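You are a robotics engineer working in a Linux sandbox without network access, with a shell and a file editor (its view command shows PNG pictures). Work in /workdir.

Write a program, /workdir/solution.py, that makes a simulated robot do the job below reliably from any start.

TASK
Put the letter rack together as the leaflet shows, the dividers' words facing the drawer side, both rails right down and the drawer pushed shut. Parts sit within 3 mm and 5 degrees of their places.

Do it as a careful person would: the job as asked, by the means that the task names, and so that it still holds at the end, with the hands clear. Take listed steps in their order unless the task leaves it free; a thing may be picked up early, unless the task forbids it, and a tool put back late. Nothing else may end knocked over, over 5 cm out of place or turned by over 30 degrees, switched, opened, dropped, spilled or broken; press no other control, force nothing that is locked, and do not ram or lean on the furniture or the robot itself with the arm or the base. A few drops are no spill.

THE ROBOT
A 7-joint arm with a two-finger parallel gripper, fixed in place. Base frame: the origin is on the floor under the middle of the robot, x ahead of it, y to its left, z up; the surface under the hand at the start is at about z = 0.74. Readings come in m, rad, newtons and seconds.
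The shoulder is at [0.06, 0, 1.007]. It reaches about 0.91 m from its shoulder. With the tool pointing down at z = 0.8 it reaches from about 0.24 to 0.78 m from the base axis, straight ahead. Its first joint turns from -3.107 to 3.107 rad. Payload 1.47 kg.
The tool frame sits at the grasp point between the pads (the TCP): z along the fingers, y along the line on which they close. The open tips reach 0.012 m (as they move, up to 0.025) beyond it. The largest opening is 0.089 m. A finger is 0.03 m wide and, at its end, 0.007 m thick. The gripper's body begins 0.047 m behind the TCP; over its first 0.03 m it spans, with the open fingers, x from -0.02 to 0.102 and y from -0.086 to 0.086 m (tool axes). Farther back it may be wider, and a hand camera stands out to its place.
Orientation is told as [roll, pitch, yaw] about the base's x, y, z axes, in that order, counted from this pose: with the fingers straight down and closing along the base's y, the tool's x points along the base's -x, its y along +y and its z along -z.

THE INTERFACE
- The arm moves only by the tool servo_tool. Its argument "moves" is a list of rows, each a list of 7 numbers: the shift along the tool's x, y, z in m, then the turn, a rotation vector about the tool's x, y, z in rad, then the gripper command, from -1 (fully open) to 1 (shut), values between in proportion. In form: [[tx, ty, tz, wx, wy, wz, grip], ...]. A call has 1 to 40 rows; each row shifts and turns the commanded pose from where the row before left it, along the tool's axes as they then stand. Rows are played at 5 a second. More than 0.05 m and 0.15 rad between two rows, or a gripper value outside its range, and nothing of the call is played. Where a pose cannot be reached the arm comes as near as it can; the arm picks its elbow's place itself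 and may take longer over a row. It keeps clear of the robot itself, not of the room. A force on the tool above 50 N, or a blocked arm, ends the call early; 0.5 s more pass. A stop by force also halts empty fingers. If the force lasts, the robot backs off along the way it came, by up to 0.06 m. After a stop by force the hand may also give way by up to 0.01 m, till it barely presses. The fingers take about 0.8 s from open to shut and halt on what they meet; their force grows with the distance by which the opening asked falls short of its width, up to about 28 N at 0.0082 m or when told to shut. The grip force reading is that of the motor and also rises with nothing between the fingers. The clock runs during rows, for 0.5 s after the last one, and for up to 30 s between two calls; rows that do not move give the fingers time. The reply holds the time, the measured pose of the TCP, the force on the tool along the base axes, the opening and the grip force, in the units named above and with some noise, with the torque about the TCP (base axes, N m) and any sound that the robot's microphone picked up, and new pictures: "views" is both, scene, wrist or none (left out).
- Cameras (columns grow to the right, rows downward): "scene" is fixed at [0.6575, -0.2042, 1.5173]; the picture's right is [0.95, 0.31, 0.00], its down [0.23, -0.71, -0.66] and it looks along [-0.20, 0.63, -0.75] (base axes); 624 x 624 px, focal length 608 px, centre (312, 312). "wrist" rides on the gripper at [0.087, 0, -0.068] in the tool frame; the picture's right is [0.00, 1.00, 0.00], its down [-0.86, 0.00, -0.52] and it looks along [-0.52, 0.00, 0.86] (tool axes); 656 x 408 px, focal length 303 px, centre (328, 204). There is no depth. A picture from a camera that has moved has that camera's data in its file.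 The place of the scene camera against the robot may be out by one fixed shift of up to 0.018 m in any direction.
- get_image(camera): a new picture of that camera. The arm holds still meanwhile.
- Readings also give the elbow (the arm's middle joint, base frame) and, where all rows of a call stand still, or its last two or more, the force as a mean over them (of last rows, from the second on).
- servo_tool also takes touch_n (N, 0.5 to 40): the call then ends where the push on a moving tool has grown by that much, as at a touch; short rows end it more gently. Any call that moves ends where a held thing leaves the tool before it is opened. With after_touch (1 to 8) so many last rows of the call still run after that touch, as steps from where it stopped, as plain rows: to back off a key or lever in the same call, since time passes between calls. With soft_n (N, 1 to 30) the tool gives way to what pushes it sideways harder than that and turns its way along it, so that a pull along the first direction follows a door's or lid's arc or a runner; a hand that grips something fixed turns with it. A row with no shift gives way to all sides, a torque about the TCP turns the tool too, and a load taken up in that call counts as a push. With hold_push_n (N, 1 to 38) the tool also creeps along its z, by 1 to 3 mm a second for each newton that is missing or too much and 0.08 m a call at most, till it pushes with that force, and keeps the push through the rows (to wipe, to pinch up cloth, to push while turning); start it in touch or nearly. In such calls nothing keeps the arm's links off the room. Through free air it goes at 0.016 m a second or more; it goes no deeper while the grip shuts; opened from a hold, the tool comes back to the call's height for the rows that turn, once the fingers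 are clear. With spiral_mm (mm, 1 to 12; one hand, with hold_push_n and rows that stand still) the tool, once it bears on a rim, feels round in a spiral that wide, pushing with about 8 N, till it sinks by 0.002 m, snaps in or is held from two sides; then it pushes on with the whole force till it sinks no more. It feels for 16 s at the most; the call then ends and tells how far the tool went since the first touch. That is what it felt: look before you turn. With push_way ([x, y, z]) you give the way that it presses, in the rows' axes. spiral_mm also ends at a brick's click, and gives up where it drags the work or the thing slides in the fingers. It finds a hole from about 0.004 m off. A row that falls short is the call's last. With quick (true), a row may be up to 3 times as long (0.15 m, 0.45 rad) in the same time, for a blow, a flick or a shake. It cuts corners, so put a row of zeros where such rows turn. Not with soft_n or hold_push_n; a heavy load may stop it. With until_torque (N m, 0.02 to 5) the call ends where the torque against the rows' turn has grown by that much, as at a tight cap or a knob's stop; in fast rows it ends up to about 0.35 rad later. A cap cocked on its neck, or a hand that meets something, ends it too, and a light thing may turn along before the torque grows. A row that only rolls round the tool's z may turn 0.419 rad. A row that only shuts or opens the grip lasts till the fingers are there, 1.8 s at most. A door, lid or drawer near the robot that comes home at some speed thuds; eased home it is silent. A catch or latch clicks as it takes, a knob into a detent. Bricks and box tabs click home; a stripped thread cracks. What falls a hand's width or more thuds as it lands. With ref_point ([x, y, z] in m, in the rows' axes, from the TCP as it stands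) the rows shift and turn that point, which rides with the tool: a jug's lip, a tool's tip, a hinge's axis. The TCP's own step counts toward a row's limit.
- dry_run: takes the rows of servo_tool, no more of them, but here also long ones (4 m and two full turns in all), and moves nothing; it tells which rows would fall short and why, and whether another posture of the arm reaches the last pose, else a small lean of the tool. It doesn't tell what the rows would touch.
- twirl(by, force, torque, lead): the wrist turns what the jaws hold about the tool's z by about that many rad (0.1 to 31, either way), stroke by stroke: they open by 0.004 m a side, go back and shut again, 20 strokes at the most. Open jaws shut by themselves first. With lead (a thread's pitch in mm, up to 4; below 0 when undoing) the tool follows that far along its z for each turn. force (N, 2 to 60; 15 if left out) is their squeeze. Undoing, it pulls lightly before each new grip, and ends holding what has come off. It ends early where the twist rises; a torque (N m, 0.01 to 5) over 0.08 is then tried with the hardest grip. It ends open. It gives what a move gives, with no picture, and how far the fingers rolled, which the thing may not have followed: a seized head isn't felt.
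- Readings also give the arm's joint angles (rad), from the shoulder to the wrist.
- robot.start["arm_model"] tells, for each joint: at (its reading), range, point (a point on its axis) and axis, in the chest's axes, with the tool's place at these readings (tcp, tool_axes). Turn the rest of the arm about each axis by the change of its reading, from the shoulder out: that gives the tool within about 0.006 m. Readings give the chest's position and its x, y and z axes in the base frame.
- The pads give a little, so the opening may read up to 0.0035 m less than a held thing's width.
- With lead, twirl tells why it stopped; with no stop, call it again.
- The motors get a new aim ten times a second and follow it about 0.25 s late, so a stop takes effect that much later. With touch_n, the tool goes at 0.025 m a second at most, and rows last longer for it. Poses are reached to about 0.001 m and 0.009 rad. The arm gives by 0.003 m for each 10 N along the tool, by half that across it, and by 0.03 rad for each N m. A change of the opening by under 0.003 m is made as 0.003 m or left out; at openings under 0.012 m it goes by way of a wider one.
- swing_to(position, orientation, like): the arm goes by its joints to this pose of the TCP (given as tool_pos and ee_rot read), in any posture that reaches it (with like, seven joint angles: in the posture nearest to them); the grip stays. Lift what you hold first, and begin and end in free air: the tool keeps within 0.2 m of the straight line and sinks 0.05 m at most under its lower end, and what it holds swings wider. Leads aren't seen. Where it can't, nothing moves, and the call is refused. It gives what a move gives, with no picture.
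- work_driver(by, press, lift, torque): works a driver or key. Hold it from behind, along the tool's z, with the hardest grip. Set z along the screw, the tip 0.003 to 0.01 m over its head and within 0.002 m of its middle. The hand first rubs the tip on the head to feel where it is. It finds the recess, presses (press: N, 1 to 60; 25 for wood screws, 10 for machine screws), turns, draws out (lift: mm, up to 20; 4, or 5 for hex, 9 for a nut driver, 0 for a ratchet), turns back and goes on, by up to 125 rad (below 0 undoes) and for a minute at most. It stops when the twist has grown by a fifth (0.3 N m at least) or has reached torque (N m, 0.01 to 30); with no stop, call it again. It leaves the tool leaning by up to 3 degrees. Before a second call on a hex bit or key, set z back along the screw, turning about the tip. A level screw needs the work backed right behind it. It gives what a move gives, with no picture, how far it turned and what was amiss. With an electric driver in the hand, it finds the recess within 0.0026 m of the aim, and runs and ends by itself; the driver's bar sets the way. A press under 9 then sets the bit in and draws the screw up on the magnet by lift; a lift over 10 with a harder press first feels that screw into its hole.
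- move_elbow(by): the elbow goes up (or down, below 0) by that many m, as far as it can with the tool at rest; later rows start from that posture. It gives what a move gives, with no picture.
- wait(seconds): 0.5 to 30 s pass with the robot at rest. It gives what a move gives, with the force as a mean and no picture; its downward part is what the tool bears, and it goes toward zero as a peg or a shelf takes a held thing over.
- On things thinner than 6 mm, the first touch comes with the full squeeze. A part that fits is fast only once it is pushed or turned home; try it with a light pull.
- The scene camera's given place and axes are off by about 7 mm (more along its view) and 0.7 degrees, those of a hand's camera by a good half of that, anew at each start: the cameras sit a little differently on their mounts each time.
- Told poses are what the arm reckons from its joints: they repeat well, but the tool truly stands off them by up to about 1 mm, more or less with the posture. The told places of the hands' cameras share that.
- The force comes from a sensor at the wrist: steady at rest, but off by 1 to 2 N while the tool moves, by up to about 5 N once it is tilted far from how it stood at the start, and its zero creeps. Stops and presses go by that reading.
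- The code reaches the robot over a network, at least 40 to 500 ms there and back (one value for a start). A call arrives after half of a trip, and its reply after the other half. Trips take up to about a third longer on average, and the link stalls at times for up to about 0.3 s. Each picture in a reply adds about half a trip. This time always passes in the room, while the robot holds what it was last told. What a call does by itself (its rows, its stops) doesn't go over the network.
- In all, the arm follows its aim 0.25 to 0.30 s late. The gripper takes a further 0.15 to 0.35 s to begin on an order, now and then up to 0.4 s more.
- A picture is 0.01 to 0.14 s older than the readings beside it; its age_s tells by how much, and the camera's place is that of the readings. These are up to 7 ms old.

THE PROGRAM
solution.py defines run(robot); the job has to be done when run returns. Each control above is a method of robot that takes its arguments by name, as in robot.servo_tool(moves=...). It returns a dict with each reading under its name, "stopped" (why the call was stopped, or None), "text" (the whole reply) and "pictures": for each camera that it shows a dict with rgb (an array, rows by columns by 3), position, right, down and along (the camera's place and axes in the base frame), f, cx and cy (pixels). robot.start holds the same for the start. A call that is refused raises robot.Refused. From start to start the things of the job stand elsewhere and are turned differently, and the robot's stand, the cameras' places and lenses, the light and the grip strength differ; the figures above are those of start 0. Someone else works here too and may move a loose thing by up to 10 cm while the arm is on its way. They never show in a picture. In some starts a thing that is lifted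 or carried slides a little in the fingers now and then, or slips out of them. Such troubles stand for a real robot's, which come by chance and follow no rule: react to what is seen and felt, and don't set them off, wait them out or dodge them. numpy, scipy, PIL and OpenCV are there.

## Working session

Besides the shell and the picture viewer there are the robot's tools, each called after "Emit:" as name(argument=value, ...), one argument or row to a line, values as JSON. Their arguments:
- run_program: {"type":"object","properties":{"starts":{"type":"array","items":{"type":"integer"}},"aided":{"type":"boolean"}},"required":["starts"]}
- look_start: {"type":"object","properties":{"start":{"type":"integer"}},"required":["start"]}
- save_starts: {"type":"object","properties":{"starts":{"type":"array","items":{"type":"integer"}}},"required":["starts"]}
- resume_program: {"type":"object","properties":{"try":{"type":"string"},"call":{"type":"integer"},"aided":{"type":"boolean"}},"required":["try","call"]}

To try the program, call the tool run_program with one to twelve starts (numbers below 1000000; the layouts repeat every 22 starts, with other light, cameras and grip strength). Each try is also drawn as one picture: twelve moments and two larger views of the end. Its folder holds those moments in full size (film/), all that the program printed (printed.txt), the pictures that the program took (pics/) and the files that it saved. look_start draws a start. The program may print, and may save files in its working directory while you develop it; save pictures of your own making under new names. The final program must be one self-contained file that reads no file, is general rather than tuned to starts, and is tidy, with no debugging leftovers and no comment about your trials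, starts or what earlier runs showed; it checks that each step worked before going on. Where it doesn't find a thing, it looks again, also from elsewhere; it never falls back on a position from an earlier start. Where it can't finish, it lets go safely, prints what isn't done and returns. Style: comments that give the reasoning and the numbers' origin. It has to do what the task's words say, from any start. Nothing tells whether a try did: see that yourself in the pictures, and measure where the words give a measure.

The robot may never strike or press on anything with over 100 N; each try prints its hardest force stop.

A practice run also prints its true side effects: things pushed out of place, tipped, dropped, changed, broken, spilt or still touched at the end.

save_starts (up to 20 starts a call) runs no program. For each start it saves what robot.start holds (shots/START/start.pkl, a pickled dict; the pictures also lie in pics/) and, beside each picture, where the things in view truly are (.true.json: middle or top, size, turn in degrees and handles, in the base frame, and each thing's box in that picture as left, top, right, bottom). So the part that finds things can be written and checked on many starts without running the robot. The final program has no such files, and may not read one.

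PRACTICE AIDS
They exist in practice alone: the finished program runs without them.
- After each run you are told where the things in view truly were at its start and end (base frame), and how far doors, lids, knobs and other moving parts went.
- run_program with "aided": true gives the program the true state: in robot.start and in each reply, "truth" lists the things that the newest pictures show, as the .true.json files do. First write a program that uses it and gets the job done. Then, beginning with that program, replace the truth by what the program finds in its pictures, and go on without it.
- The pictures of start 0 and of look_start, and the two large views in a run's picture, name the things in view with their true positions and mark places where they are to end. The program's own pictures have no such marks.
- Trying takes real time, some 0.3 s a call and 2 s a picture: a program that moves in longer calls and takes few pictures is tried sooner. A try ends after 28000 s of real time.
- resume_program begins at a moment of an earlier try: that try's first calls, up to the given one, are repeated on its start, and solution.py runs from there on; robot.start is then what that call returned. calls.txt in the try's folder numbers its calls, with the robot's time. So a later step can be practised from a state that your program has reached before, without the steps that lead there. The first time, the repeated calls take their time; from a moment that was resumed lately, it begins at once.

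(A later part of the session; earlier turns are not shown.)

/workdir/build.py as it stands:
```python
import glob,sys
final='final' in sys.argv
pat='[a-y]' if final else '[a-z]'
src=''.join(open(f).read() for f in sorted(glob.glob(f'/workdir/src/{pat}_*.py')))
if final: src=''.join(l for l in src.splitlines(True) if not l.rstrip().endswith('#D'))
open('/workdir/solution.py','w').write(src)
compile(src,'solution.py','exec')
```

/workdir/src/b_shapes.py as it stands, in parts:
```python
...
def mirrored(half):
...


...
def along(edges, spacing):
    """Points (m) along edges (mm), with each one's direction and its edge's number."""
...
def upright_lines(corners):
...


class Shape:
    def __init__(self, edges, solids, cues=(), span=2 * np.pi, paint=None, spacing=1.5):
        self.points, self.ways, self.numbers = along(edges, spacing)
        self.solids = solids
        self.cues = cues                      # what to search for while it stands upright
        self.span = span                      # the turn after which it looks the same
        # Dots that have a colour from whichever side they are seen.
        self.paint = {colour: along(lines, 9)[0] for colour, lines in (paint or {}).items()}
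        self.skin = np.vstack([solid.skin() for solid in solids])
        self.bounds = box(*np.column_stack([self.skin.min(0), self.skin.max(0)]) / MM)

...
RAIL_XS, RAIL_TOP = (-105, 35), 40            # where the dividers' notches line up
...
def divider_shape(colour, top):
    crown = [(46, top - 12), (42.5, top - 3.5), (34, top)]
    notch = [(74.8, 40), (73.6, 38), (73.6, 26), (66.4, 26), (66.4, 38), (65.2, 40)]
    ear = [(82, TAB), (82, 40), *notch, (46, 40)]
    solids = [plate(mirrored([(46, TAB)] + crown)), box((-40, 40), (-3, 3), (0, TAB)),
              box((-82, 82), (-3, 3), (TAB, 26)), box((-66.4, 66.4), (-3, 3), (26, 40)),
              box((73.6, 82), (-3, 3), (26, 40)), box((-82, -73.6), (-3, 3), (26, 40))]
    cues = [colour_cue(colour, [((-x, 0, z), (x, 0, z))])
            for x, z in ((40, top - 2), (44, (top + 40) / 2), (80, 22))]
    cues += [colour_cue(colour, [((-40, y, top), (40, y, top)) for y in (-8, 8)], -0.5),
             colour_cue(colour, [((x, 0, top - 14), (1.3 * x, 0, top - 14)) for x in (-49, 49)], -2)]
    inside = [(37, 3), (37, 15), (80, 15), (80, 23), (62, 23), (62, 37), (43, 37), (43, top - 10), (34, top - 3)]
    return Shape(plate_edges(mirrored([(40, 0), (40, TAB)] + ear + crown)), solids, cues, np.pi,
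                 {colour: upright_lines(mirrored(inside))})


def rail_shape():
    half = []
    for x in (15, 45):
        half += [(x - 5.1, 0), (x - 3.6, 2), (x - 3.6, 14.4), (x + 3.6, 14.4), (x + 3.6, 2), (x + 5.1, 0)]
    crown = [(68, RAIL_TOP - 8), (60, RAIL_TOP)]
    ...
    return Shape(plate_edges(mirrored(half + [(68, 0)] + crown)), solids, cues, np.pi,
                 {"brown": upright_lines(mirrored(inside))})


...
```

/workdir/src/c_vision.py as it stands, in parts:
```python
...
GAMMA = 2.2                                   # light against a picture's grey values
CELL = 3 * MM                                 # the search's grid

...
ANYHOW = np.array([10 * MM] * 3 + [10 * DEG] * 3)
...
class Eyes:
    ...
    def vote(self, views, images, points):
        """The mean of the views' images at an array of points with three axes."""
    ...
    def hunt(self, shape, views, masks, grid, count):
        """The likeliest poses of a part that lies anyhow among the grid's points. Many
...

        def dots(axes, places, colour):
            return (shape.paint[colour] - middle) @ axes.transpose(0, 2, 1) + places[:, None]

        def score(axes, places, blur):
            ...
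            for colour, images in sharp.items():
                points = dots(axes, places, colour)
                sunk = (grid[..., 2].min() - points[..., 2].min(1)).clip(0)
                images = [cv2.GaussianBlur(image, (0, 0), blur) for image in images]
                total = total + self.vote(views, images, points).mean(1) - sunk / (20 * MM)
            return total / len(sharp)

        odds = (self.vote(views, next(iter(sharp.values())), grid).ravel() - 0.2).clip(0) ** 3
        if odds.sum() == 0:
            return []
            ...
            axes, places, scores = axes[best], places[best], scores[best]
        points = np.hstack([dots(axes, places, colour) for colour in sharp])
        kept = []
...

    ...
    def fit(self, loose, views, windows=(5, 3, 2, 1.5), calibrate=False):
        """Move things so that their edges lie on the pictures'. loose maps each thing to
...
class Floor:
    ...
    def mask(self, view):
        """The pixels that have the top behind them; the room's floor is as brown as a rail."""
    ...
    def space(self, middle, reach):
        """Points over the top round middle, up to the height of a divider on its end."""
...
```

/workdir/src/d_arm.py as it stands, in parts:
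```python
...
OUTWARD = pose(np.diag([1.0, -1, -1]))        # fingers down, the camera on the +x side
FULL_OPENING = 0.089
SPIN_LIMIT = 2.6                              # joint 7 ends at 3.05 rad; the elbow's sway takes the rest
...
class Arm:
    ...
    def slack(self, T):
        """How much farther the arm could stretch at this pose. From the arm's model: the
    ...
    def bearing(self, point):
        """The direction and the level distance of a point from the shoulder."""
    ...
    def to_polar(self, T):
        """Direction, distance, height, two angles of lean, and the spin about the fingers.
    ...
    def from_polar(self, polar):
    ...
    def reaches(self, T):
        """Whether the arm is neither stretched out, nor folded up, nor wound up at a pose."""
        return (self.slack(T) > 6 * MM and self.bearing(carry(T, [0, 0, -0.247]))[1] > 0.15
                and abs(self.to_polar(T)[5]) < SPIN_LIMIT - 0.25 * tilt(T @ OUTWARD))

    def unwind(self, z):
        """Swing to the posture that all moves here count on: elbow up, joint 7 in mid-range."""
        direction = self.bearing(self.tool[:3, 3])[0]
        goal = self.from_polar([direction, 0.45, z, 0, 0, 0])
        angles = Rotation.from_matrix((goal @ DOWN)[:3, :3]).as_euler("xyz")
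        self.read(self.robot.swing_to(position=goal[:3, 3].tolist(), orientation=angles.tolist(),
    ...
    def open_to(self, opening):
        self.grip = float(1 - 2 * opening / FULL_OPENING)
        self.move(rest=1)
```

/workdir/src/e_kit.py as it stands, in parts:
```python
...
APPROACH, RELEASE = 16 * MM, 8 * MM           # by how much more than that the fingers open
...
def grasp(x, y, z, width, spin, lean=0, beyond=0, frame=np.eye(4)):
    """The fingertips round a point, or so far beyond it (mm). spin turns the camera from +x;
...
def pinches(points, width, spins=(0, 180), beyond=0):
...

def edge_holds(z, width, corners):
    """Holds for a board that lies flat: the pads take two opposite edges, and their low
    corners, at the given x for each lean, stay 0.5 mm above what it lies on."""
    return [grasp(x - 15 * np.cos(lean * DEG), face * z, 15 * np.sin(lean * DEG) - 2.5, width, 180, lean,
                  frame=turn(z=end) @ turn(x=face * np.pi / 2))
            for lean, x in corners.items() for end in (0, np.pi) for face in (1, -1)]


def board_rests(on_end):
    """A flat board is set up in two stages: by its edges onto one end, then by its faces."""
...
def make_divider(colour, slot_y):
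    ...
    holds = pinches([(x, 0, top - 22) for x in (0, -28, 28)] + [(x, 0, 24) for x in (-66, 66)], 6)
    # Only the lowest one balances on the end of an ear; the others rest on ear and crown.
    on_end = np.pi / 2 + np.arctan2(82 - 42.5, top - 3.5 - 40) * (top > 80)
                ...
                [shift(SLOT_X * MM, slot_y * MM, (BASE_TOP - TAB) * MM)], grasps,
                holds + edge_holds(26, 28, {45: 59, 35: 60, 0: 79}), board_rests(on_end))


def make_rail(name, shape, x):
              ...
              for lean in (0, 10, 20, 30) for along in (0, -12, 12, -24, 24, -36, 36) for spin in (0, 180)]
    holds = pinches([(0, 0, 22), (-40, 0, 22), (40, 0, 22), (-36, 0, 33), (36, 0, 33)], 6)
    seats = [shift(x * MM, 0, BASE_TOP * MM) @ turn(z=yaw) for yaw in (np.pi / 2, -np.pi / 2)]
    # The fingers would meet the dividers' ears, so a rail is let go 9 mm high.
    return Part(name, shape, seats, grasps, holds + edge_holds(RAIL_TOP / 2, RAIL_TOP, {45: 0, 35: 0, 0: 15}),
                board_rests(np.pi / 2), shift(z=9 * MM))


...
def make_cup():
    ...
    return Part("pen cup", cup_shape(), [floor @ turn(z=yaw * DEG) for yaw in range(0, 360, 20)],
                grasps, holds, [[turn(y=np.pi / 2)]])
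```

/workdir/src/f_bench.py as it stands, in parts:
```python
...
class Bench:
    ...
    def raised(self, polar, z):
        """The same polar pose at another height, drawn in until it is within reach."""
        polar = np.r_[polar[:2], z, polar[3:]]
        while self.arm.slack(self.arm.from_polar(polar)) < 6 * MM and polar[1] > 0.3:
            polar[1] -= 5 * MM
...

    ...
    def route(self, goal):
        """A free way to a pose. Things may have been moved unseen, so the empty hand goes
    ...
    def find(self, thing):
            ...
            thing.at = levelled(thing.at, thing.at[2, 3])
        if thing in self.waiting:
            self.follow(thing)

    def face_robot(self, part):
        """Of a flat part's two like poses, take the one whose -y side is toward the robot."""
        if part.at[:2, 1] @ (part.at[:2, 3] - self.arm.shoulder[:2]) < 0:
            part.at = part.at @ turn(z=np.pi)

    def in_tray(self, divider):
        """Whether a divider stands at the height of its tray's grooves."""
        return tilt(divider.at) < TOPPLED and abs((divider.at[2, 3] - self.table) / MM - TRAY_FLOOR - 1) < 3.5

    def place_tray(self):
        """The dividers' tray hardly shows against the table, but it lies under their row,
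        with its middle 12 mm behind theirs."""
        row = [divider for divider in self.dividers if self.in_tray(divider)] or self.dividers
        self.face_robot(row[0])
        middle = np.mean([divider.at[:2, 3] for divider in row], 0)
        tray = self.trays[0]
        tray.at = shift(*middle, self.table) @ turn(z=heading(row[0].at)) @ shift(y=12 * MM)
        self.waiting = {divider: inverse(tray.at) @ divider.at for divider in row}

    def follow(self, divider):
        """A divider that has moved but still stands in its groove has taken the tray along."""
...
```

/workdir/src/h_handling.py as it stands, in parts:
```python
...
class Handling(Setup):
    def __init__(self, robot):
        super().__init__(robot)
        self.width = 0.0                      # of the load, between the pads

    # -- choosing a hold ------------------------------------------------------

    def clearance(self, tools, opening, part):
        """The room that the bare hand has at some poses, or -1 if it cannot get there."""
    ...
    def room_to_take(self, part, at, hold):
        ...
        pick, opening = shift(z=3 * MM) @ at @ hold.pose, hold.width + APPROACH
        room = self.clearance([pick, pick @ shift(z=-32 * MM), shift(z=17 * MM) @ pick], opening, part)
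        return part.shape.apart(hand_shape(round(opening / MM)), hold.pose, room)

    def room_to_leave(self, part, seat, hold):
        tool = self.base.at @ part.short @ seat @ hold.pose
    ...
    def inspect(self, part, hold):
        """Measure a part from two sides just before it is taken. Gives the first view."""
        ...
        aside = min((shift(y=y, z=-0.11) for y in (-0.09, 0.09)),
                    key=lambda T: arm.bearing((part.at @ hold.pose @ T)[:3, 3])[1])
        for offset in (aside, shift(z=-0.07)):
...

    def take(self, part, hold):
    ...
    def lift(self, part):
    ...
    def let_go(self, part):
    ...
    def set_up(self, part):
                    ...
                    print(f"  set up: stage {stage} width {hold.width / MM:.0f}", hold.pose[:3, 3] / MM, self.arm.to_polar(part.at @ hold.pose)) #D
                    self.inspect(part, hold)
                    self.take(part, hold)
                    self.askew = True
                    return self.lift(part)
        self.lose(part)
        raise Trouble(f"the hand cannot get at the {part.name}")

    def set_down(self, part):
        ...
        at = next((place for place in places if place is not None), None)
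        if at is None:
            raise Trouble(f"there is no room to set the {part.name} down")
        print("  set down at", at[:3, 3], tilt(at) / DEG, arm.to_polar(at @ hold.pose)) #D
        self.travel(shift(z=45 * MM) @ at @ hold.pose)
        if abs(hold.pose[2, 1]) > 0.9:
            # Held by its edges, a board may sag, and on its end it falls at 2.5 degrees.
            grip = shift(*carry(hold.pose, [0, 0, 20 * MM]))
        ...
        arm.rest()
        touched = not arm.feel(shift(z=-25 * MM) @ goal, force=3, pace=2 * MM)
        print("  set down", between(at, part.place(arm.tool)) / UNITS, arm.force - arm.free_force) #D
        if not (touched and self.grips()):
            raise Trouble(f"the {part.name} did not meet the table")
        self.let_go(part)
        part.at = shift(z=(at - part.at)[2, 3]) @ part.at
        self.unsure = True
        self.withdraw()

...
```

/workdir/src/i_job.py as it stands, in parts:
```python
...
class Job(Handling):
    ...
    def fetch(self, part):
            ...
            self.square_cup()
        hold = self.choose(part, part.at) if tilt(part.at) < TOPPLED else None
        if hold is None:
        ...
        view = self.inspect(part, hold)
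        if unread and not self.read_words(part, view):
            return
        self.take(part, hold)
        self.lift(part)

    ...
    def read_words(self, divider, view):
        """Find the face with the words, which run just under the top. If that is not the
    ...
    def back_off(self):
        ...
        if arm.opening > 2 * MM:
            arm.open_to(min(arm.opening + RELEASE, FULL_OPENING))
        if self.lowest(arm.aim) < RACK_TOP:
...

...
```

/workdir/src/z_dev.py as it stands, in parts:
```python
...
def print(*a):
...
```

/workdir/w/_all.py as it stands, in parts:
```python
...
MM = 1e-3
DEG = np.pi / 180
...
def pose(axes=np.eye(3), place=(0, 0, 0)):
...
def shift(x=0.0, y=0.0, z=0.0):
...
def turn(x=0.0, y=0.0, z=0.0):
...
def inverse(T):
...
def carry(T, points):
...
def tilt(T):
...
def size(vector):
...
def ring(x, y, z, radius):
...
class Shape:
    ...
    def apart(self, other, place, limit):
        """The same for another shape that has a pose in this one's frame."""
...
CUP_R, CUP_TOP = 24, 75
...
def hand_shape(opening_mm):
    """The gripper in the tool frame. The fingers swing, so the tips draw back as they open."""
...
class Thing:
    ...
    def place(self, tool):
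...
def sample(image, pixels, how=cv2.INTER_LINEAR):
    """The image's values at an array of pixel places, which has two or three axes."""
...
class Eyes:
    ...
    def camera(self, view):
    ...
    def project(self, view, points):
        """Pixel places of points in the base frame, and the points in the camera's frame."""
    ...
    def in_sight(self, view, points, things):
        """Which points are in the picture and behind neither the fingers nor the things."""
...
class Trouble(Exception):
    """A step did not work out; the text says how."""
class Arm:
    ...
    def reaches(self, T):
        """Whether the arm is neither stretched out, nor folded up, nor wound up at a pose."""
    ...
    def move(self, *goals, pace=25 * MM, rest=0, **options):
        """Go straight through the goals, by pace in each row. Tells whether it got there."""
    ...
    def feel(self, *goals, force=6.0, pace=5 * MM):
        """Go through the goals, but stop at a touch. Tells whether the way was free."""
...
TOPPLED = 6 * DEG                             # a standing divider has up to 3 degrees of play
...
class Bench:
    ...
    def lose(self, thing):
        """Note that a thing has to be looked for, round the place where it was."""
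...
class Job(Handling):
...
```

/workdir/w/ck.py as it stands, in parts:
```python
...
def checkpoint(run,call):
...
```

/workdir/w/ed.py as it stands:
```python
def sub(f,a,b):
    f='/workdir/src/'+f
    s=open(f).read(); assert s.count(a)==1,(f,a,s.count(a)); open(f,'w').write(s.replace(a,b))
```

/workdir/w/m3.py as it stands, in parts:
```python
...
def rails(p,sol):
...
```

View /workdir/w/o.png

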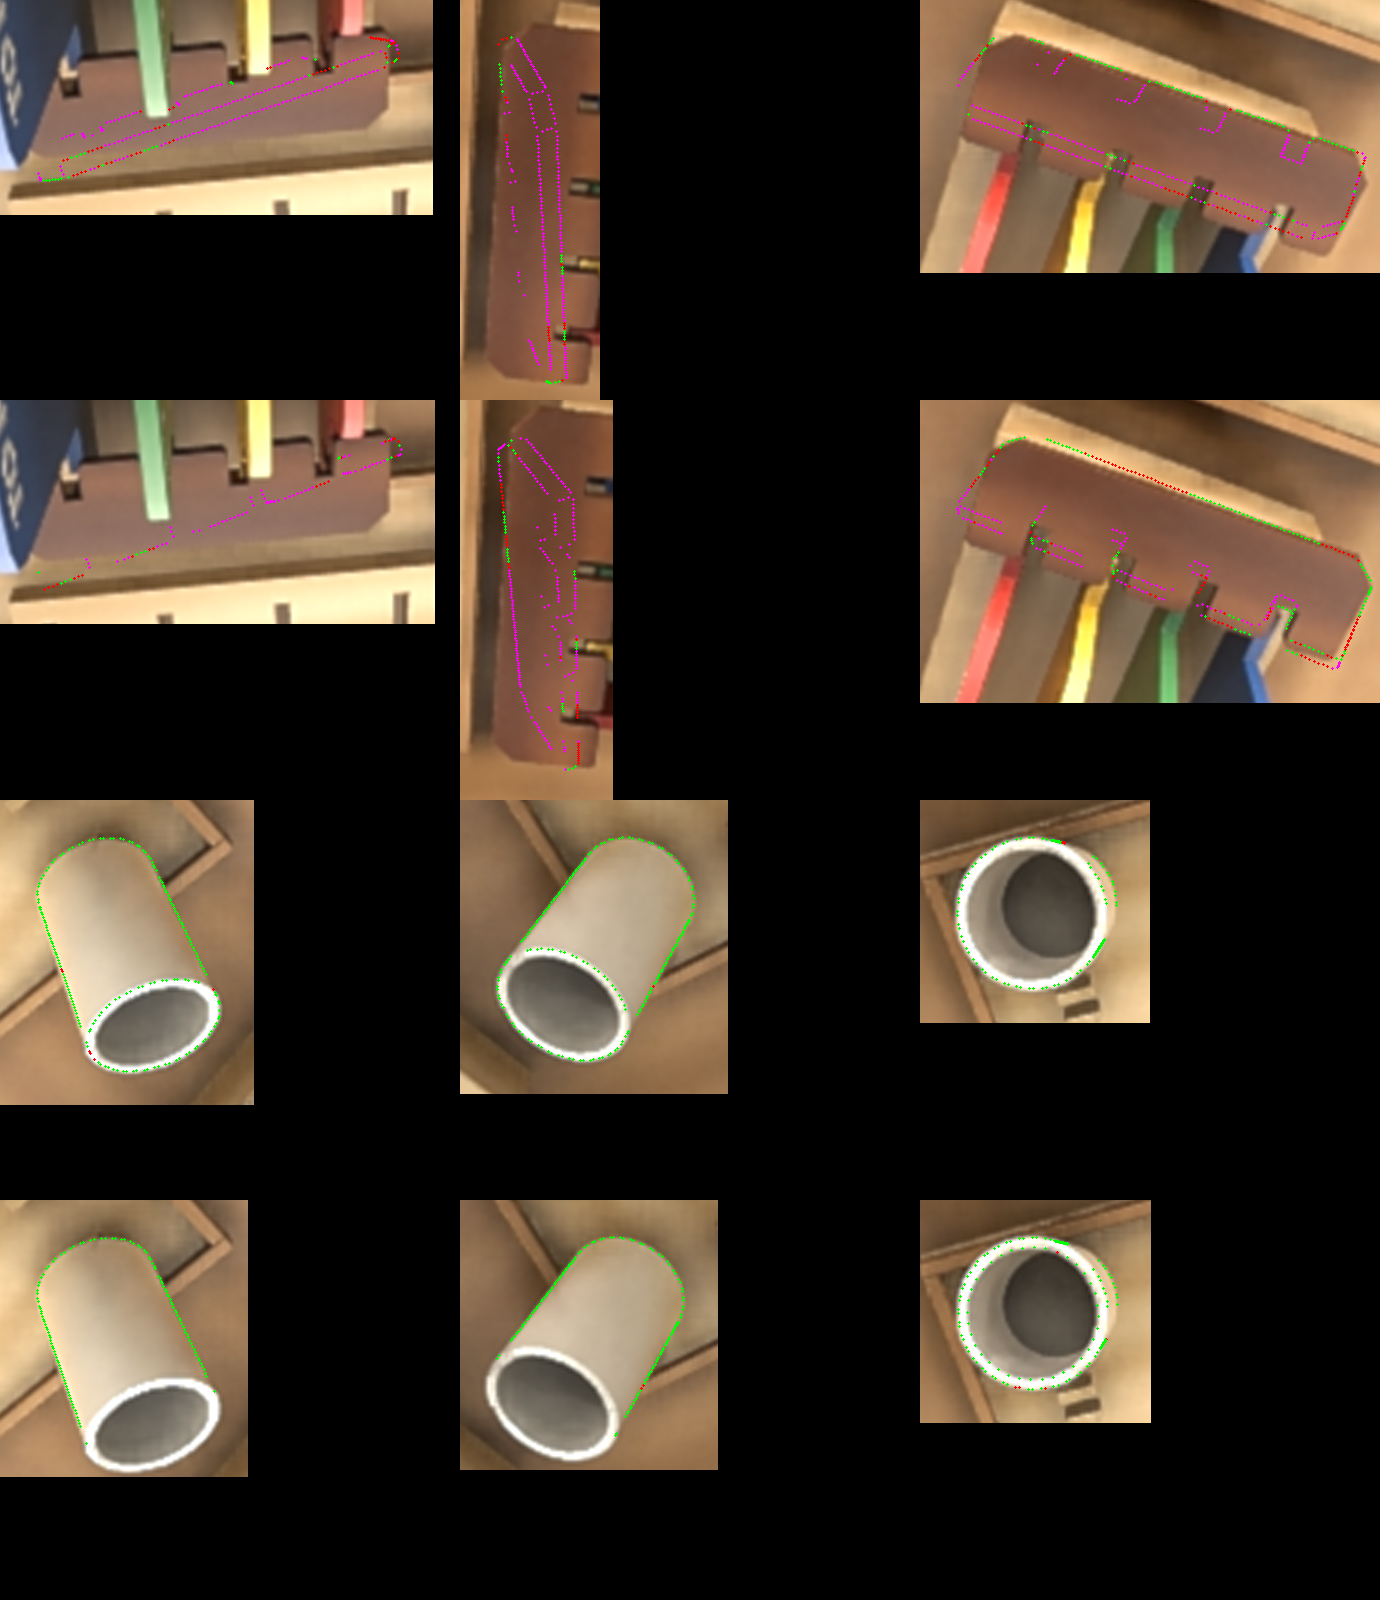

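```bash
cd /workdir/w && cp -r ../src ../src_ctx8 && python - <<'E'
from ed import sub
# halo
sub('b_shapes.py','span=2 * np.pi, paint=None, spacing=1.5):','span=2 * np.pi, paint=None, halo=(), spacing=1.5):')
sub('b_shapes.py','''        # Dots that have a colour from whichever side they are seen.
        self.paint = {colour: along(lines, 9)[0] for colour, lines in (paint or {}).items()}
''','''        # Dots that have a colour from whichever side they are seen, and dots round a board that have not.
        self.paint = {colour: along(lines, 9)[0] for colour, lines in (paint or {}).items()}
        self.halo = along(upright_lines(mirrored(halo)), 14)[0] if halo else None
''')
sub('b_shapes.py','''{colour: upright_lines(mirrored(inside))})''','''{colour: upright_lines(mirrored(inside))}, [(46, -6), (88, 6), (88, 46), (52, 46), (52, top + 6)])''')
sub('b_shapes.py','''{"brown": upright_lines(mirrored(inside))})''','''{"brown": upright_lines(mirrored(inside))}, [(74, -6), (74, RAIL_TOP + 6)])''')
sub('c_vision.py','''        def dots(axes, places, colour):
            return (shape.paint[colour] - middle) @ axes.transpose(0, 2, 1) + places[:, None]
''','''        def dots(axes, places, own):
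            return (own - middle) @ axes.transpose(0, 2, 1) + places[:, None]
''')
sub('c_vision.py','''                points = dots(axes, places, colour)
''','''                points = dots(axes, places, shape.paint[colour])
''')
sub('c_vision.py','''sunk / (20 * MM)
''','''sunk / (20 * MM)
                if shape.halo is not None:
                    # Else a pose would do that only lies within the coloured patch.
                    total -= HALO * self.vote(views, images, dots(axes, places, shape.halo)).clip(0).mean(1)
''')
sub('c_vision.py','np.hstack([dots(axes, places, colour) for colour in sharp])','dots(axes, places, np.vstack([*shape.paint.values()]))')
sub('c_vision.py','''CELL = 3 * MM ''','''HALO = 0.7
CELL = 3 * MM ''')
E
cat > t15.py <<'E'
# replay logged finds of parts
from ctx import *
import re, ctx, lib
cases=[('024',26,270,'first rail'),('024',26,298,'first rail'),('024',23,282,'first rail'),('024',23,316,'first rail'),('024',23,55,'blue divider'),('024',23,70,'green divider'),('024',22,224,'green divider'),('024',26,127,'red divider'),('024',28,97,'green divider'),('024',28,297,'first rail'),('024',28,377,'second rail'),('024',30,43,'blue divider'),('024',30,154,'green divider'),('024',31,196,'first rail'),('024',27,71,'blue divider')]
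from ck import checkpoint
for run,st,c,name in cases:
    steps=[int(l.split()[0]) for l in open(f'/workdir/runs/{run}_start{st}/dev.txt') if 'STEP find' in l and int(l.split()[0])<c]
    L,J,view,state=checkpoint(f'{run}_start{st}',steps[-1])
    f=[f for f in L['fits'] if f['call']==c][0]; views=[view(v) for v in f['views']]
    t=[t for t in J.things if t.name==name][0]; mid=f['before'][name][0][:3,3]
    out=[]
    for H in map(float,sys.argv[1:]):
        lib.HALO=H; t.at=None; t0=time.time()
        g=J.eyes.hunt(t.shape,views,[J.floor.mask(v) for v in views],J.floor.space(mid,.2),4)
        qs=[]
        for t.at,s in g: qs.append((J.eyes.fit({t:ANYHOW},views,(6,4,3,2,1.5))[0],s,tilt(t.at)/DEG))
        k=int(np.argmax([q[0] for q in qs])); out.append('H%.1f #%d share %.2f score %.2f tilt %3.0f %.0fs'%(H,k,*qs[k],time.time()-t0))
    print(st,c,name[:6],' | '.join(out),flush=True)
E
python t15.py 0 0.7 1.5
```

```text
26 270 first  H0.0 #2 share 0.27 score 0.97 tilt 139 2s | H0.7 #0 share 0.90 score 0.83 tilt  90 1s | H1.5 #0 share 0.90 score 0.80 tilt  90 1s
26 298 first  H0.0 #1 share 0.24 score 0.95 tilt 146 2s | H0.7 #1 share 0.89 score 0.78 tilt  91 1s | H1.5 #1 share 0.90 score 0.74 tilt  91 1s
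23 282 first  H0.0 #0 share 0.54 score 0.79 tilt  32 2s | H0.7 #1 share 0.84 score 0.63 tilt  34 2s | H1.5 #1 share 0.84 score 0.58 tilt  34 2s
23 316 first  H0.0 #4 share 0.54 score 0.78 tilt  19 2s | H0.7 #5 share 0.83 score 0.57 tilt  34 2s | H1.5 #1 share 0.82 score 0.58 tilt  35 2s
23 55 blue d H0.0 #0 share 0.86 score 1.00 tilt 118 3s | H0.7 #0 share 0.86 score 0.89 tilt 118 3s | H1.5 #2 share 0.86 score 0.74 tilt 118 3s
23 70 green  H0.0 #0 share 0.73 score 0.59 tilt  10 2s | H0.7 #0 share 0.72 score 0.55 tilt  10 2s | H1.5 #0 share 0.73 score 0.50 tilt  10 3s
22 224 green  H0.0 #0 share 0.90 score 0.99 tilt  90 3s | H0.7 #2 share 0.90 score 0.77 tilt  90 3s | H1.5 #2 share 0.90 score 0.91 tilt  90 3s
26 127 red di H0.0 #0 share 0.93 score 0.98 tilt  84 2s | H0.7 #0 share 0.94 score 0.98 tilt  84 2s | H1.5 #2 share 0.94 score 0.91 tilt  84 2s
28 97 green  H0.0 #0 share 0.95 score 0.98 tilt  99 3s | H0.7 #0 share 0.95 score 0.98 tilt  99 3s | H1.5 #2 share 0.95 score 0.94 tilt  99 3s
28 297 first  H0.0 #2 share 0.89 score 0.66 tilt   8 2s | H0.7 #4 share 0.88 score 0.50 tilt   8 2s | H1.5 #1 share 0.48 score 0.48 tilt 142 2s
28 377 second H0.0 #2 share 0.85 score 0.66 tilt   0 2s | H0.7 #0 share 0.85 score 0.55 tilt   1 2s | H1.5 #0 share 0.44 score 0.49 tilt 129 2s
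30 43 blue d H0.0 #0 share 0.89 score 0.87 tilt 114 3s | H0.7 #0 share 0.88 score 0.86 tilt 114 3s | H1.5 #0 share 0.89 score 0.85 tilt 114 3s
30 154 green  H0.0 #0 share 0.89 score 1.00 tilt 115 3s | H0.7 #0 share 0.89 score 0.99 tilt 115 3s | H1.5 #2 share 0.89 score 0.86 tilt 115 3s
31 196 first  H0.0 #6 share 0.27 score 0.59 tilt  76 2s | H0.7 #5 share 0.34 score 0.47 tilt  83 2s | H1.5 #2 share 0.28 score 0.39 tilt  87 2s
27 71 blue d H0.0 #0 share 0.82 score 0.76 tilt  90 3s | H0.7 #0 share 0.83 score 0.76 tilt  90 3s | H1.5 #0 share 0.82 score 0.75 tilt  90 3s
```

```bash
cd /workdir/w && python - <<'E'
from ed import sub
sub('c_vision.py','HALO = 0.7\n','')
sub('c_vision.py','total -= HALO *','total -= 0.6 *')
# reach
sub('d_arm.py','''        """Whether the arm is neither stretched out, nor folded up, nor wound up at a pose."""
        return (self.slack(T) > 6 * MM and self.bearing(carry(T, [0, 0, -0.247]))[1] > 0.15
                and abs(self.to_polar(T)[5]) < SPIN_LIMIT - 0.25 * tilt(T @ OUTWARD))
''','''        """Whether the arm is neither stretched out, nor folded up, nor wound up at a pose.
        The more the hand leans, the sooner its camera meets the forearm."""
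        return (self.slack(T) > 6 * MM and not self.folded(T)
                and abs(self.to_polar(T)[5]) < SPIN_LIMIT - min(tilt(T @ OUTWARD) ** 2, 0.95))

    def folded(self, T):
        """With the wrist nearer to the shoulder than 0.21 m, the elbow is at its end."""
        return size(carry(T, [0, 0, -0.247]) - self.shoulder) < 0.21
''')
sub('f_bench.py','''        """The same polar pose at another height, drawn in until it is within reach."""
        polar = np.r_[polar[:2], z, polar[3:]]
''','''        """The same polar pose at another height, moved in or out until it is within reach."""
        polar = np.r_[polar[:2], z, polar[3:]]
        while self.arm.folded(self.arm.from_polar(polar)):
            polar[1] += 5 * MM
''')
sub('h_handling.py','''                    key=lambda T: arm.bearing((part.at @ hold.pose @ T)[:3, 3])[1])''','''                    key=lambda T: abs(arm.slack(part.at @ hold.pose @ T) - 0.25))''')
sub('h_handling.py','''[pick, pick @ shift(z=-32 * MM), shift(z=17 * MM) @ pick], opening, part)
        return''','''[pick, pick @ shift(z=-32 * MM), shift(z=17 * MM) @ pick], opening, part)
        if self.arm.folded(pick @ shift(z=-60 * MM)):
            return -1.0
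        return''')
E
sed -n '/def room_to_take/,/def room_to_leave/p' ../src/h_handling.py
```

```text
    def room_to_take(self, part, at, hold):
        # The last 3 mm down are felt for, so the fingers may come that near to a floor.
        pick, opening = shift(z=3 * MM) @ at @ hold.pose, hold.width + APPROACH
        room = self.clearance([pick, pick @ shift(z=-32 * MM), shift(z=17 * MM) @ pick], opening, part)
        if self.arm.folded(pick @ shift(z=-60 * MM)):
            return -1.0
        return part.shape.apart(hand_shape(round(opening / MM)), hold.pose, room)

    def room_to_leave(self, part, seat, hold):
```

```bash
cd /workdir/w && python - <<'E'
from ed import sub
sub('e_kit.py','''def edge_holds(z, width, corners):
    """Holds for a board that lies flat: the pads take two opposite edges, and their low
    corners, at the given x for each lean, stay 0.5 mm above what it lies on."""
    return [grasp(x - 15 * np.cos(lean * DEG), face * z, 15 * np.sin(lean * DEG) - 2.5, width, 180, lean,
                  frame=turn(z=end) @ turn(x=face * np.pi / 2))
            for lean, x in corners.items() for end in (0, np.pi) for face in (1, -1)]
''','''def edge_holds(frames, width, corners):
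    """Holds for a board that lies flat: the pads take two edges that run along a frame's x.
    Their low corners, at the x given for each lean, stay 0.5 mm above what it lies on."""
    return [grasp(x - 15 * np.cos(lean * DEG), 0, 15 * np.sin(lean * DEG) - 2.5, width, spin, sign * lean,
                  frame=frame @ turn(x=face * np.pi / 2))
            for lean, x in corners for frame in frames for face in (1, -1) for spin, sign in ((180, 1), (0, -1))]


def both_ends(z):
    return [shift(z=z * MM) @ turn(z=end) for end in (0, np.pi)]
''')
sub('e_kit.py','''    # Only the lowest one balances''','''    holds += edge_holds(both_ends(26), 28, [(45, 59), (35, 60), (0, 79)])
    # Where no ear can be reached, it is first moved by its tab.
    holds += edge_holds([turn(y=-np.pi / 2)], 80, [(0, 8), (40, 5)]) + edge_holds([turn(y=np.pi / 2)], 80, [(40, -3)])
    # Only the lowest one balances''')
sub('e_kit.py','''grasps,
                holds + edge_holds(26, 28, {45: 59, 35: 60, 0: 79}), board_rests(on_end))''','''grasps, holds, board_rests(on_end))''')
sub('e_kit.py','''    holds = pinches([(0, 0, 22), (-40, 0, 22), (40, 0, 22), (-36, 0, 33), (36, 0, 33)], 6)
''','''    holds = pinches([(0, 0, 22)] + [(sign * x, 0, z) for x, z in ((40, 22), (36, 33), (57, 24)) for sign in (1, -1)], 6)
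    holds += edge_holds(both_ends(RAIL_TOP / 2), RAIL_TOP, [(45, 0), (35, 0), (0, 15), (45, 54), (0, 80)])
''')
sub('e_kit.py','''holds + edge_holds(RAIL_TOP / 2, RAIL_TOP, {45: 0, 35: 0, 0: 15}),
                board_rests''','''holds, board_rests''')
sub('e_kit.py','[[turn(y=np.pi / 2)]])','[[turn(y=-np.pi / 2), turn(y=np.pi / 2)]])')
sub('d_arm.py','self.grip = float(1 - 2 * opening / FULL_OPENING)','self.grip = float(1 - 2 * min(opening / FULL_OPENING, 1))')
sub('h_handling.py','''hold.pose, hold.width + APPROACH
''','''hold.pose, min(hold.width + APPROACH, FULL_OPENING)
''')
sub('i_job.py','arm.open_to(min(arm.opening + RELEASE, FULL_OPENING))','arm.open_to(arm.opening + RELEASE)')
sub('i_job.py','if tilt(part.at) < TOPPLED else None','if tilt(part.at) < 15 * DEG else None')
E
cat > q.py <<'E'
from ck import *
L,J,view,state=checkpoint('024_start22',185)
for p in (J.dividers[1],J.rails[0]):
    for h in p.holds:
        if h.width>.02:
            hs=hand_shape(round(h.width/MM)); tips=carry(h.pose,np.vstack([s.corners for s in hs.solids[-6::3]]))/MM
            n=-np.sign(h.pose[1,2]); low=tips[np.argsort(n*tips[:,1])[:4]]
            if n>0: print(p.name[:5],round(h.width/MM),'dir',h.pose[:3,2].round(2),'cam',h.pose[:3,0].round(1),'low',low.mean(0).round(1),'gap %.1f %.1f'%(p.shape.apart(hand_shape(min(89,round(h.width/MM)+16)),h.pose,.02)/MM,p.shape.apart(hs,h.pose,.02)/MM))
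E
python q.py
```

```text
green 28 dir [-0.71 -0.71 -0.  ] cam [-0.7  0.7  0. ] low [59.  -2.5 26. ] gap 6.0 -0.0
green 28 dir [-0.71 -0.71 -0.  ] cam [ 0.7 -0.7 -0. ] low [59.  -2.5 26. ] gap 6.0 -0.0
green 28 dir [ 0.71 -0.71 -0.  ] cam [0.7 0.7 0. ] low [-59.   -2.5  26. ] gap 6.0 -0.0
green 28 dir [ 0.71 -0.71 -0.  ] cam [-0.7 -0.7 -0. ] low [-59.   -2.5  26. ] gap 6.0 -0.0
green 28 dir [-0.57 -0.82 -0.  ] cam [-0.8  0.6  0. ] low [60.  -2.5 26. ] gap 4.2 -0.0
green 28 dir [-0.57 -0.82 -0.  ] cam [ 0.8 -0.6 -0. ] low [60.  -2.5 26. ] gap 4.2 -0.0
green 28 dir [ 0.57 -0.82 -0.  ] cam [0.8 0.6 0. ] low [-60.   -2.5  26. ] gap 4.2 -0.0
green 28 dir [ 0.57 -0.82 -0.  ] cam [-0.8 -0.6 -0. ] low [-60.   -2.5  26. ] gap 4.2 -0.0
green 28 dir [ 0. -1. -0.] cam [-1.  0. -0.] low [64.  -2.5 43.2] gap 3.0 -0.0
green 28 dir [ 0. -1. -0.] cam [1. 0. 0.] low [64.  -2.5 43.2] gap 3.0 -0.0
green 28 dir [-0. -1. -0.] cam [ 1. -0.  0.] low [-56.5  -2.5  36.2] gap 3.0 -0.0
green 28 dir [-0. -1. -0.] cam [-1.  0.  0.] low [-64.   -2.5  43.2] gap 3.0 -0.0
green 80 dir [ 0. -1. -0.] cam [-0.  0. -1.] low [-43.3  -2.5  -7. ] gap 4.0 -0.0
green 80 dir [ 0. -1. -0.] cam [0. 0. 1.] low [-43.3  -2.5  -7. ] gap 4.0 -0.0
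green 80 dir [ 0.   -0.77 -0.64] cam [-0.   0.6 -0.8] low [-0.  -2.5  5. ] gap 1.8 -0.0
green 80 dir [ 0.   -0.77 -0.64] cam [ 0.  -0.6  0.8] low [ 0.  -2.5  5. ] gap -3.8 -3.8
green 80 dir [-0.   -0.77  0.64] cam [-0.   0.6  0.8] low [ 0.  -2.5  3. ] gap 4.5 0.0
green 80 dir [-0.   -0.77  0.64] cam [ 0.  -0.6 -0.8] low [-0.  -2.5  3. ] gap 4.5 -0.0
first 40 dir [-0.71 -0.71 -0.  ] cam [-0.7  0.7  0. ] low [-0.  -2.5 20. ] gap 8.0 -0.0
first 40 dir [-0.71 -0.71 -0.  ] cam [ 0.7 -0.7 -0. ] low [-0.  -2.5 20. ] gap 8.0 -0.0
first 40 dir [ 0.71 -0.71 -0.  ] cam [0.7 0.7 0. ] low [ 0.  -2.5 20. ] gap 8.0 0.0
first 40 dir [ 0.71 -0.71 -0.  ] cam [-0.7 -0.7 -0. ] low [ 0.  -2.5 20. ] gap 8.0 -0.0
first 40 dir [-0.57 -0.82 -0.  ] cam [-0.8  0.6  0. ] low [-0.  -2.5 20. ] gap 8.0 0.0
first 40 dir [-0.57 -0.82 -0.  ] cam [ 0.8 -0.6 -0. ] low [-0.  -2.5 20. ] gap 8.0 -0.0
first 40 dir [ 0.57 -0.82 -0.  ] cam [0.8 0.6 0. ] low [-0.  -2.5 20. ] gap 8.0 -0.0
first 40 dir [ 0.57 -0.82 -0.  ] cam [-0.8 -0.6 -0. ] low [-0.  -2.5 20. ] gap 8.0 -0.0
first 40 dir [ 0. -1. -0.] cam [-1.  0. -0.] low [-0.  -2.5 43.2] gap 8.0 -0.0
first 40 dir [ 0. -1. -0.] cam [1. 0. 0.] low [ 0.  -2.5 43.2] gap 8.0 -0.0
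first 40 dir [-0. -1. -0.] cam [ 1. -0.  0.] low [-0.  -2.5 43.2] gap 8.0 -0.0
first 40 dir [-0. -1. -0.] cam [-1.  0.  0.] low [ 0.  -2.5 43.2] gap 8.0 -0.0
first 40 dir [-0.71 -0.71 -0.  ] cam [-0.7  0.7  0. ] low [54.  -2.5 20. ] gap 8.0 -0.0
first 40 dir [-0.71 -0.71 -0.  ] cam [ 0.7 -0.7 -0. ] low [54.  -2.5 20. ] gap 8.0 -0.0
first 40 dir [ 0.71 -0.71 -0.  ] cam [0.7 0.7 0. ] low [-54.   -2.5  20. ] gap 8.0 0.0
first 40 dir [ 0.71 -0.71 -0.  ] cam [-0.7 -0.7 -0. ] low [-54.   -2.5  20. ] gap 8.0 -0.0
first 40 dir [ 0. -1. -0.] cam [-1.  0. -0.] low [65.  -2.5 43.2] gap 8.0 -0.0
first 40 dir [ 0. -1. -0.] cam [1. 0. 0.] low [65.  -2.5 43.2] gap 8.0 -0.0
first 40 dir [-0. -1. -0.] cam [ 1. -0.  0.] low [-65.   -2.5  43.2] gap 8.0 -0.0
first 40 dir [-0. -1. -0.] cam [-1.  0.  0.] low [-65.   -2.5  43.2] gap 8.0 -0.0
```

```bash
cd /workdir/w && cat state.py && python - <<'E'
from ed import sub
sub('e_kit.py','[(0, 8), (40, 5)])','[(0, 8), (40, 3)])')
sub('h_handling.py','''        self.width = 0.0                      # of the load, between the pads
''','''        self.width = 0.0                      # of the load, between the pads
        self.failed = []                      # the hand's poses where setting up or down went wrong
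''')
sub('h_handling.py','''        room = self.clearance([pick, pick @ shift(z=-32 * MM), shift(z=17 * MM) @ pick], opening, part)
        if self.arm.folded(pick @ shift(z=-60 * MM)):
            return -1.0
''','''        tried = any(abs((pick - T) * [0.1, 0.1, 0.1, 1]).max() < 25 * MM for T in self.failed)
        if tried or self.arm.folded(pick @ shift(z=-60 * MM)):
            return -1.0
        room = self.clearance([pick, pick @ shift(z=-32 * MM), shift(z=17 * MM) @ pick], opening, part)
''')
sub('h_handling.py','''                    self.inspect(part, hold)
                    self.take(part, hold)
                    self.askew = True
                    return self.lift(part)
        self.lose(part)
''','''                    self.failed.append(part.at @ hold.pose)
                    self.inspect(part, hold)
                    self.take(part, hold)
                    self.askew = True
                    self.lift(part)
                    self.failed.pop()
                    return
        self.failed.clear()
        self.lose(part)
''')
sub('h_handling.py','''        if at is None:
            raise Trouble(f"there is no room to set the {part.name} down")
''','''        if at is None:
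            self.failed.clear()
            raise Trouble(f"there is no room to set the {part.name} down")
        self.failed.append(at @ hold.pose)
''')
sub('h_handling.py','''        if abs(hold.pose[2, 1]) > 0.9:
''','''        by_edges = abs(hold.pose[2, 1]) > 0.9
        if by_edges:
''')
sub('h_handling.py','''force=3, pace=2 * MM)
        print("  set down"''','''force=3 if by_edges else 7, pace=2 * MM)
        print("  set down"''')
sub('h_handling.py','''        touched = not arm.feel(shift(z=-25''','''        # Held otherwise, a part that has sagged turns in the pads till it stands square.
        touched = not arm.feel(shift(z=-25''')
sub('h_handling.py','''        self.let_go(part)
        part.at = shift(z=(at - part.at)[2, 3]) @ part.at
''','''        self.failed.pop()
        self.let_go(part)
        part.at = shift(z=(at - part.at)[2, 3]) @ part.at
''')
E
cat > drill.py <<'E'
_sd=Job.set_down; _lg=Job.let_go; _wd=Job.withdraw
def _lg2(s,p):
    s.arm.move(rest=1,views='both'); print('PIC before'); _lg(s,p); s.arm.move(rest=1,views='both'); print('PIC after')
def _wd2(s,*a):
    _wd(s,*a); s.arm.move(rest=1,views='both'); print('PIC withdrawn'); raise SystemError
Job.let_go=_lg2; Job.withdraw=_wd2
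E
cd .. && python build.py; grep STEP runs/024_start22/dev.txt | sed -n '18,26p'
```

```text
_KEYS='wood table ahead middle tray_shift unsure pulls width askew'.split()
def dump_state(s):
    return dict(job={k:getattr(s,k) for k in _KEYS},arm={k:getattr(s.arm,k) for k in('aim','grip','free_force','shoulder')},eyes={k:getattr(s.eyes,k) for k in('mount','lens')},floor=s.floor and (s.floor.points[0,0],np.packbits(s.floor.top),s.floor.top.shape),at={t.name:(t.at,t.held,t.last) for t in s.things},seats={t.name:v for t,v in s.seats.items()},waiting={t.name:v for t,v in s.waiting.items()},read=[t.name for t in s.read])
def load_state(s,c):
    s.__dict__.update(c['job']); s.arm.__dict__.update(c['arm']); s.eyes.__dict__.update(c['eyes'])
    N={t.name:t for t in s.things}
    for t in s.things: t.at,t.held,t.last=c['at'][t.name]
    s.seats.update({N[k]:v for k,v in c['seats'].items()})
    if 'ov' in c:
        ov=[View(dict(rgb=a,f=f,cx=m[0]+.5,cy=m[1]+.5),T,0.089).balance(s.wood) for a,f,m,T in c['ov']]
        s.middle[2]=s.table
        if ov: s.floor=Floor(s.eyes,ov,s.middle)
        return
    s.waiting={N[k]:v for k,v in c['waiting'].items()}; s.read={N[k] for k in c['read']}
    if c['floor']:
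        o,bits,sh=c['floor']; f=s.floor=Floor.__new__(Floor); f.eyes=s.eyes; line=np.arange(sh[0])*PITCH
        f.points=np.stack(np.meshgrid(line,line,[0.0],indexing="ij"),-1)[:,:,0]+o; f.top=np.unpackbits(bits)[:sh[0]*sh[1]].reshape(sh)>0
130 STEP fetch blue divider t 385.7
138 STEP put_divider blue divider t 408.1
151 STEP shift_tray [-0.019 -0.036  0.   ] t 444.0
167 STEP fetch green divider t 478.4
176 STEP put_divider green divider t 498.9
178 STEP find green divider t 505.8
185 STEP review t 521.5
193 STEP fetch green divider t 544.1
202 STEP set_down green divider t 572.8
```

```bash
cd /workdir && echo '024_start22 202' > w/resume.txt; sed -n '/^193/,/^216/p' runs/024_start22/dev.txt | cut -c1-150
```

```text
193     measure base 0.90 (1: 0.90) [ 0.411  0.565 -0.049 -0.032  0.013  0.081]
193     measure green divider 0.83 (1: 0.83) [-0.159 -0.385  0.679 -0.085 -0.027 -0.032]
193     measure yellow divider 0.90 (1: 0.90) [-0.108 -0.205  0.462  0.054 -0.162  0.049]
193     measure red divider 0.90 (1: 0.90) [ 0.711 -0.021  1.162 -0.006 -0.191  0.247]
193     measure first rail 0.89 (1: 0.89) [-0.228  0.168  0.265 -0.006 -0.059 -0.035]
193     measure second rail 0.77 (1: 0.77) [-0.188  0.065  0.244 -0.049 -0.03   0.046]
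193     measure drawer 0.90 (1: 0.90) [-0.244 -0.261 -0.032 -0.031 -0.009 -0.331]
193     measure pen cup 0.93 (1: 0.93) [-0.801 -0.011 -0.     0.008  0.003 -0.269]
193     measure fittings tray 0.81 (1: 0.81) [-0.014  0.164 -0.147  0.01   0.108 -0.032]
193 STEP fetch green divider t 544.1
193   set up: stage 0 width 6 [72.8    0.    47.716] [ 0.98   0.677  0.795  0.312  0.088 -1.85 ]
197     measure green divider 0.85 (1: 0.85) [ 0.006 -0.296 -0.478 -0.072  0.041  0.113]
199     measure green divider 0.83 (1: 0.83) [ 0.158  0.145  0.015  0.001 -0.052 -0.11 ]
201   took green divider: opening 6.0 [-0.34 -0.37 -0.79] [ 0.067 -0.064  0.874 -0.131 -0.153 -0.047]
202 STEP set_down green divider t 572.8
202   set down at [0.049 0.546 0.739] 0.0 [ 1.496  0.594  0.786  0.202  0.197 -0.798]
206   set down [-0.322  0.563  3.078  0.11   0.234 -0.12 ] [-0.12  0.18 -0.15]
208 STEP review t 606.4
216     measure base 0.91 (1: 0.91) [-0.331 -0.131 -0.239 -0.003  0.019 -0.045]
```

Emit:
resume_program(
  try="024_start22",
  call=202,
)

```text
start 22: the program ran to its end; ended at 611 s after 9 calls; force stops 0; side effects: none; picture: runs/026_start22/film.png
truly, at the start (base frame, m): letter rack base middle [0.561, 0.433, 0.761], turned -20.0 degrees; red divider middle [0.319, 0.574, 0.784], turned -48.0 degrees; yellow divider middle [0.278, 0.537, 0.794], turned -48.0 degrees; green divider middle [0.401, 0.647, 0.804], turned -48.0 degrees; blue divider middle [0.36, 0.61, 0.814], turned -48.0 degrees; notched rail middle [0.665, 0.264, 0.766], turned 42.0 degrees; notched rail middle [0.698, 0.227, 0.766], turned 42.0 degrees; pen cup middle [0.811, 0.227, 0.783], turned -48.0 degrees; stamp drawer middle [0.719, 0.145, 0.759], turned -48.0 degrees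; divider tray middle [0.349, 0.6, 0.749], turned -48.0 degrees
truly, at the end (base frame, m): letter rack base middle [0.457, 0.322, 0.761], turned -90.0 degrees; red divider middle [0.302, 0.539, 0.784], turned -49.0 degrees; yellow divider middle [0.261, 0.501, 0.794], turned -48.0 degrees; green divider middle [0.048, 0.545, 0.797], turned 40.0 degrees; blue divider middle [0.502, 0.357, 0.837], turned -90.0 degrees; pen cup middle [0.811, 0.227, 0.783], turned -48.0 degrees; divider tray middle [0.332, 0.565, 0.749], turned -48.0 degrees
CRASH
```

```bash
cd /workdir/w && python - <<'E'
from ed import sub
sub('f_bench.py','''        if thing in self.waiting:
            self.follow(thing)
''','''        if thing in self.waiting:
            self.follow(thing)
        if thing is self.cup:
            self.tell_ends(views)

    def tell_ends(self, views):
        """The cup's outline is the same both ways up, but only its closed end is plain.
        If that is the top, turn the cup's pose over and tell that it was wrong."""
        cup, vote = self.cup, 0
        disc = np.array([point for radius in (7, 14, 21.5) for point, _ in ring(0, 0, 0, radius)]) * MM
        for view in views:
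            for sign, end in ((1, cup.at @ shift(z=CUP_TOP * MM)), (-1, cup.at)):
                eye = carry(inverse(end), self.eyes.camera(view)[:3, 3])
                points = carry(end, disc)
                seen = self.eyes.in_sight(view, points, self.things)
                if sign * eye[2] > 0.25 * size(eye) and seen.mean() > 0.5:
                    grey = np.log(sample(view.rgb, self.eyes.project(view, points[seen])[0])[:, 1])
                    print(f"    cup end {sign} facing {abs(eye[2]) / size(eye):.2f} spread {np.ptp(np.percentile(grey, [15, 85])):.3f}") #D
                    vote += sign * min(np.ptp(np.percentile(grey, [15, 85])) - 0.1, 0.1)
        if vote < 0:
            cup.at = cup.at @ shift(z=CUP_TOP * MM) @ turn(y=np.pi)
        return vote >= 0
''')
sub('i_job.py','''        if unread and not self.read_words(part, view):
            return
''','''        if unread and not self.read_words(part, view) or part is self.cup and not self.tell_ends([view]):
            return
''')
E
cat > drill_two.py <<'E'
_seed=int(os.getcwd().split('start')[-1].split('_')[0])
_rng=np.random.default_rng(_seed)
_todo={n:_rng.uniform(0.1,.7) for n in ('drawer','pen cup')}
print('DRILL',_todo)
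_i0=Job.__init__
def _i2(s,r):
    _i0(s,r); s.all=s.parts
Job.__init__=_i2
Job.next_part=property(lambda s:s.load or next((p for p in (s.drawer,s.cup) if p not in s.seats),None))
def _ca(s): s.finished=True
Job.check_all=_ca
_travel=Job.travel
def _tr(self,goal):
    p=self.load
    if p and p.name in _todo and not self.askew and (self.arm.robot.start['t']==0 or 0):
        path=self.route(goal); k=max(1,int(_todo.pop(p.name)*len(path)))
        self.arm.feel(*path[:k],force=8,pace=35*MM)
        for _ in range(50):
            T=shift(z=_rng.uniform(0,.04))@self.arm.aim@turn(y=_rng.choice([-1,1])*_rng.uniform(.6,1.0))
            if self.arm.reaches(T) and self.room(T,self.arm.opening)>15*MM: break
        else: T=self.arm.aim
        self.arm.feel(T,force=8,pace=20*MM)
        self.arm.open_to(self.width+12*MM); self.arm.move(rest=3); self.arm.open_to(0)
        print('DROP',p.name,k,len(path),(p.place(self.arm.tool)[:3,3]-[0,0,self.table])/MM,tilt(p.place(self.arm.tool))/DEG)
        raise Trouble('the held thing left the tool')
    _travel(self,goal)
Job.travel=_tr
E
cp drill_two.py drill.py; cd .. && python build.py
```

```text
(no output)
```

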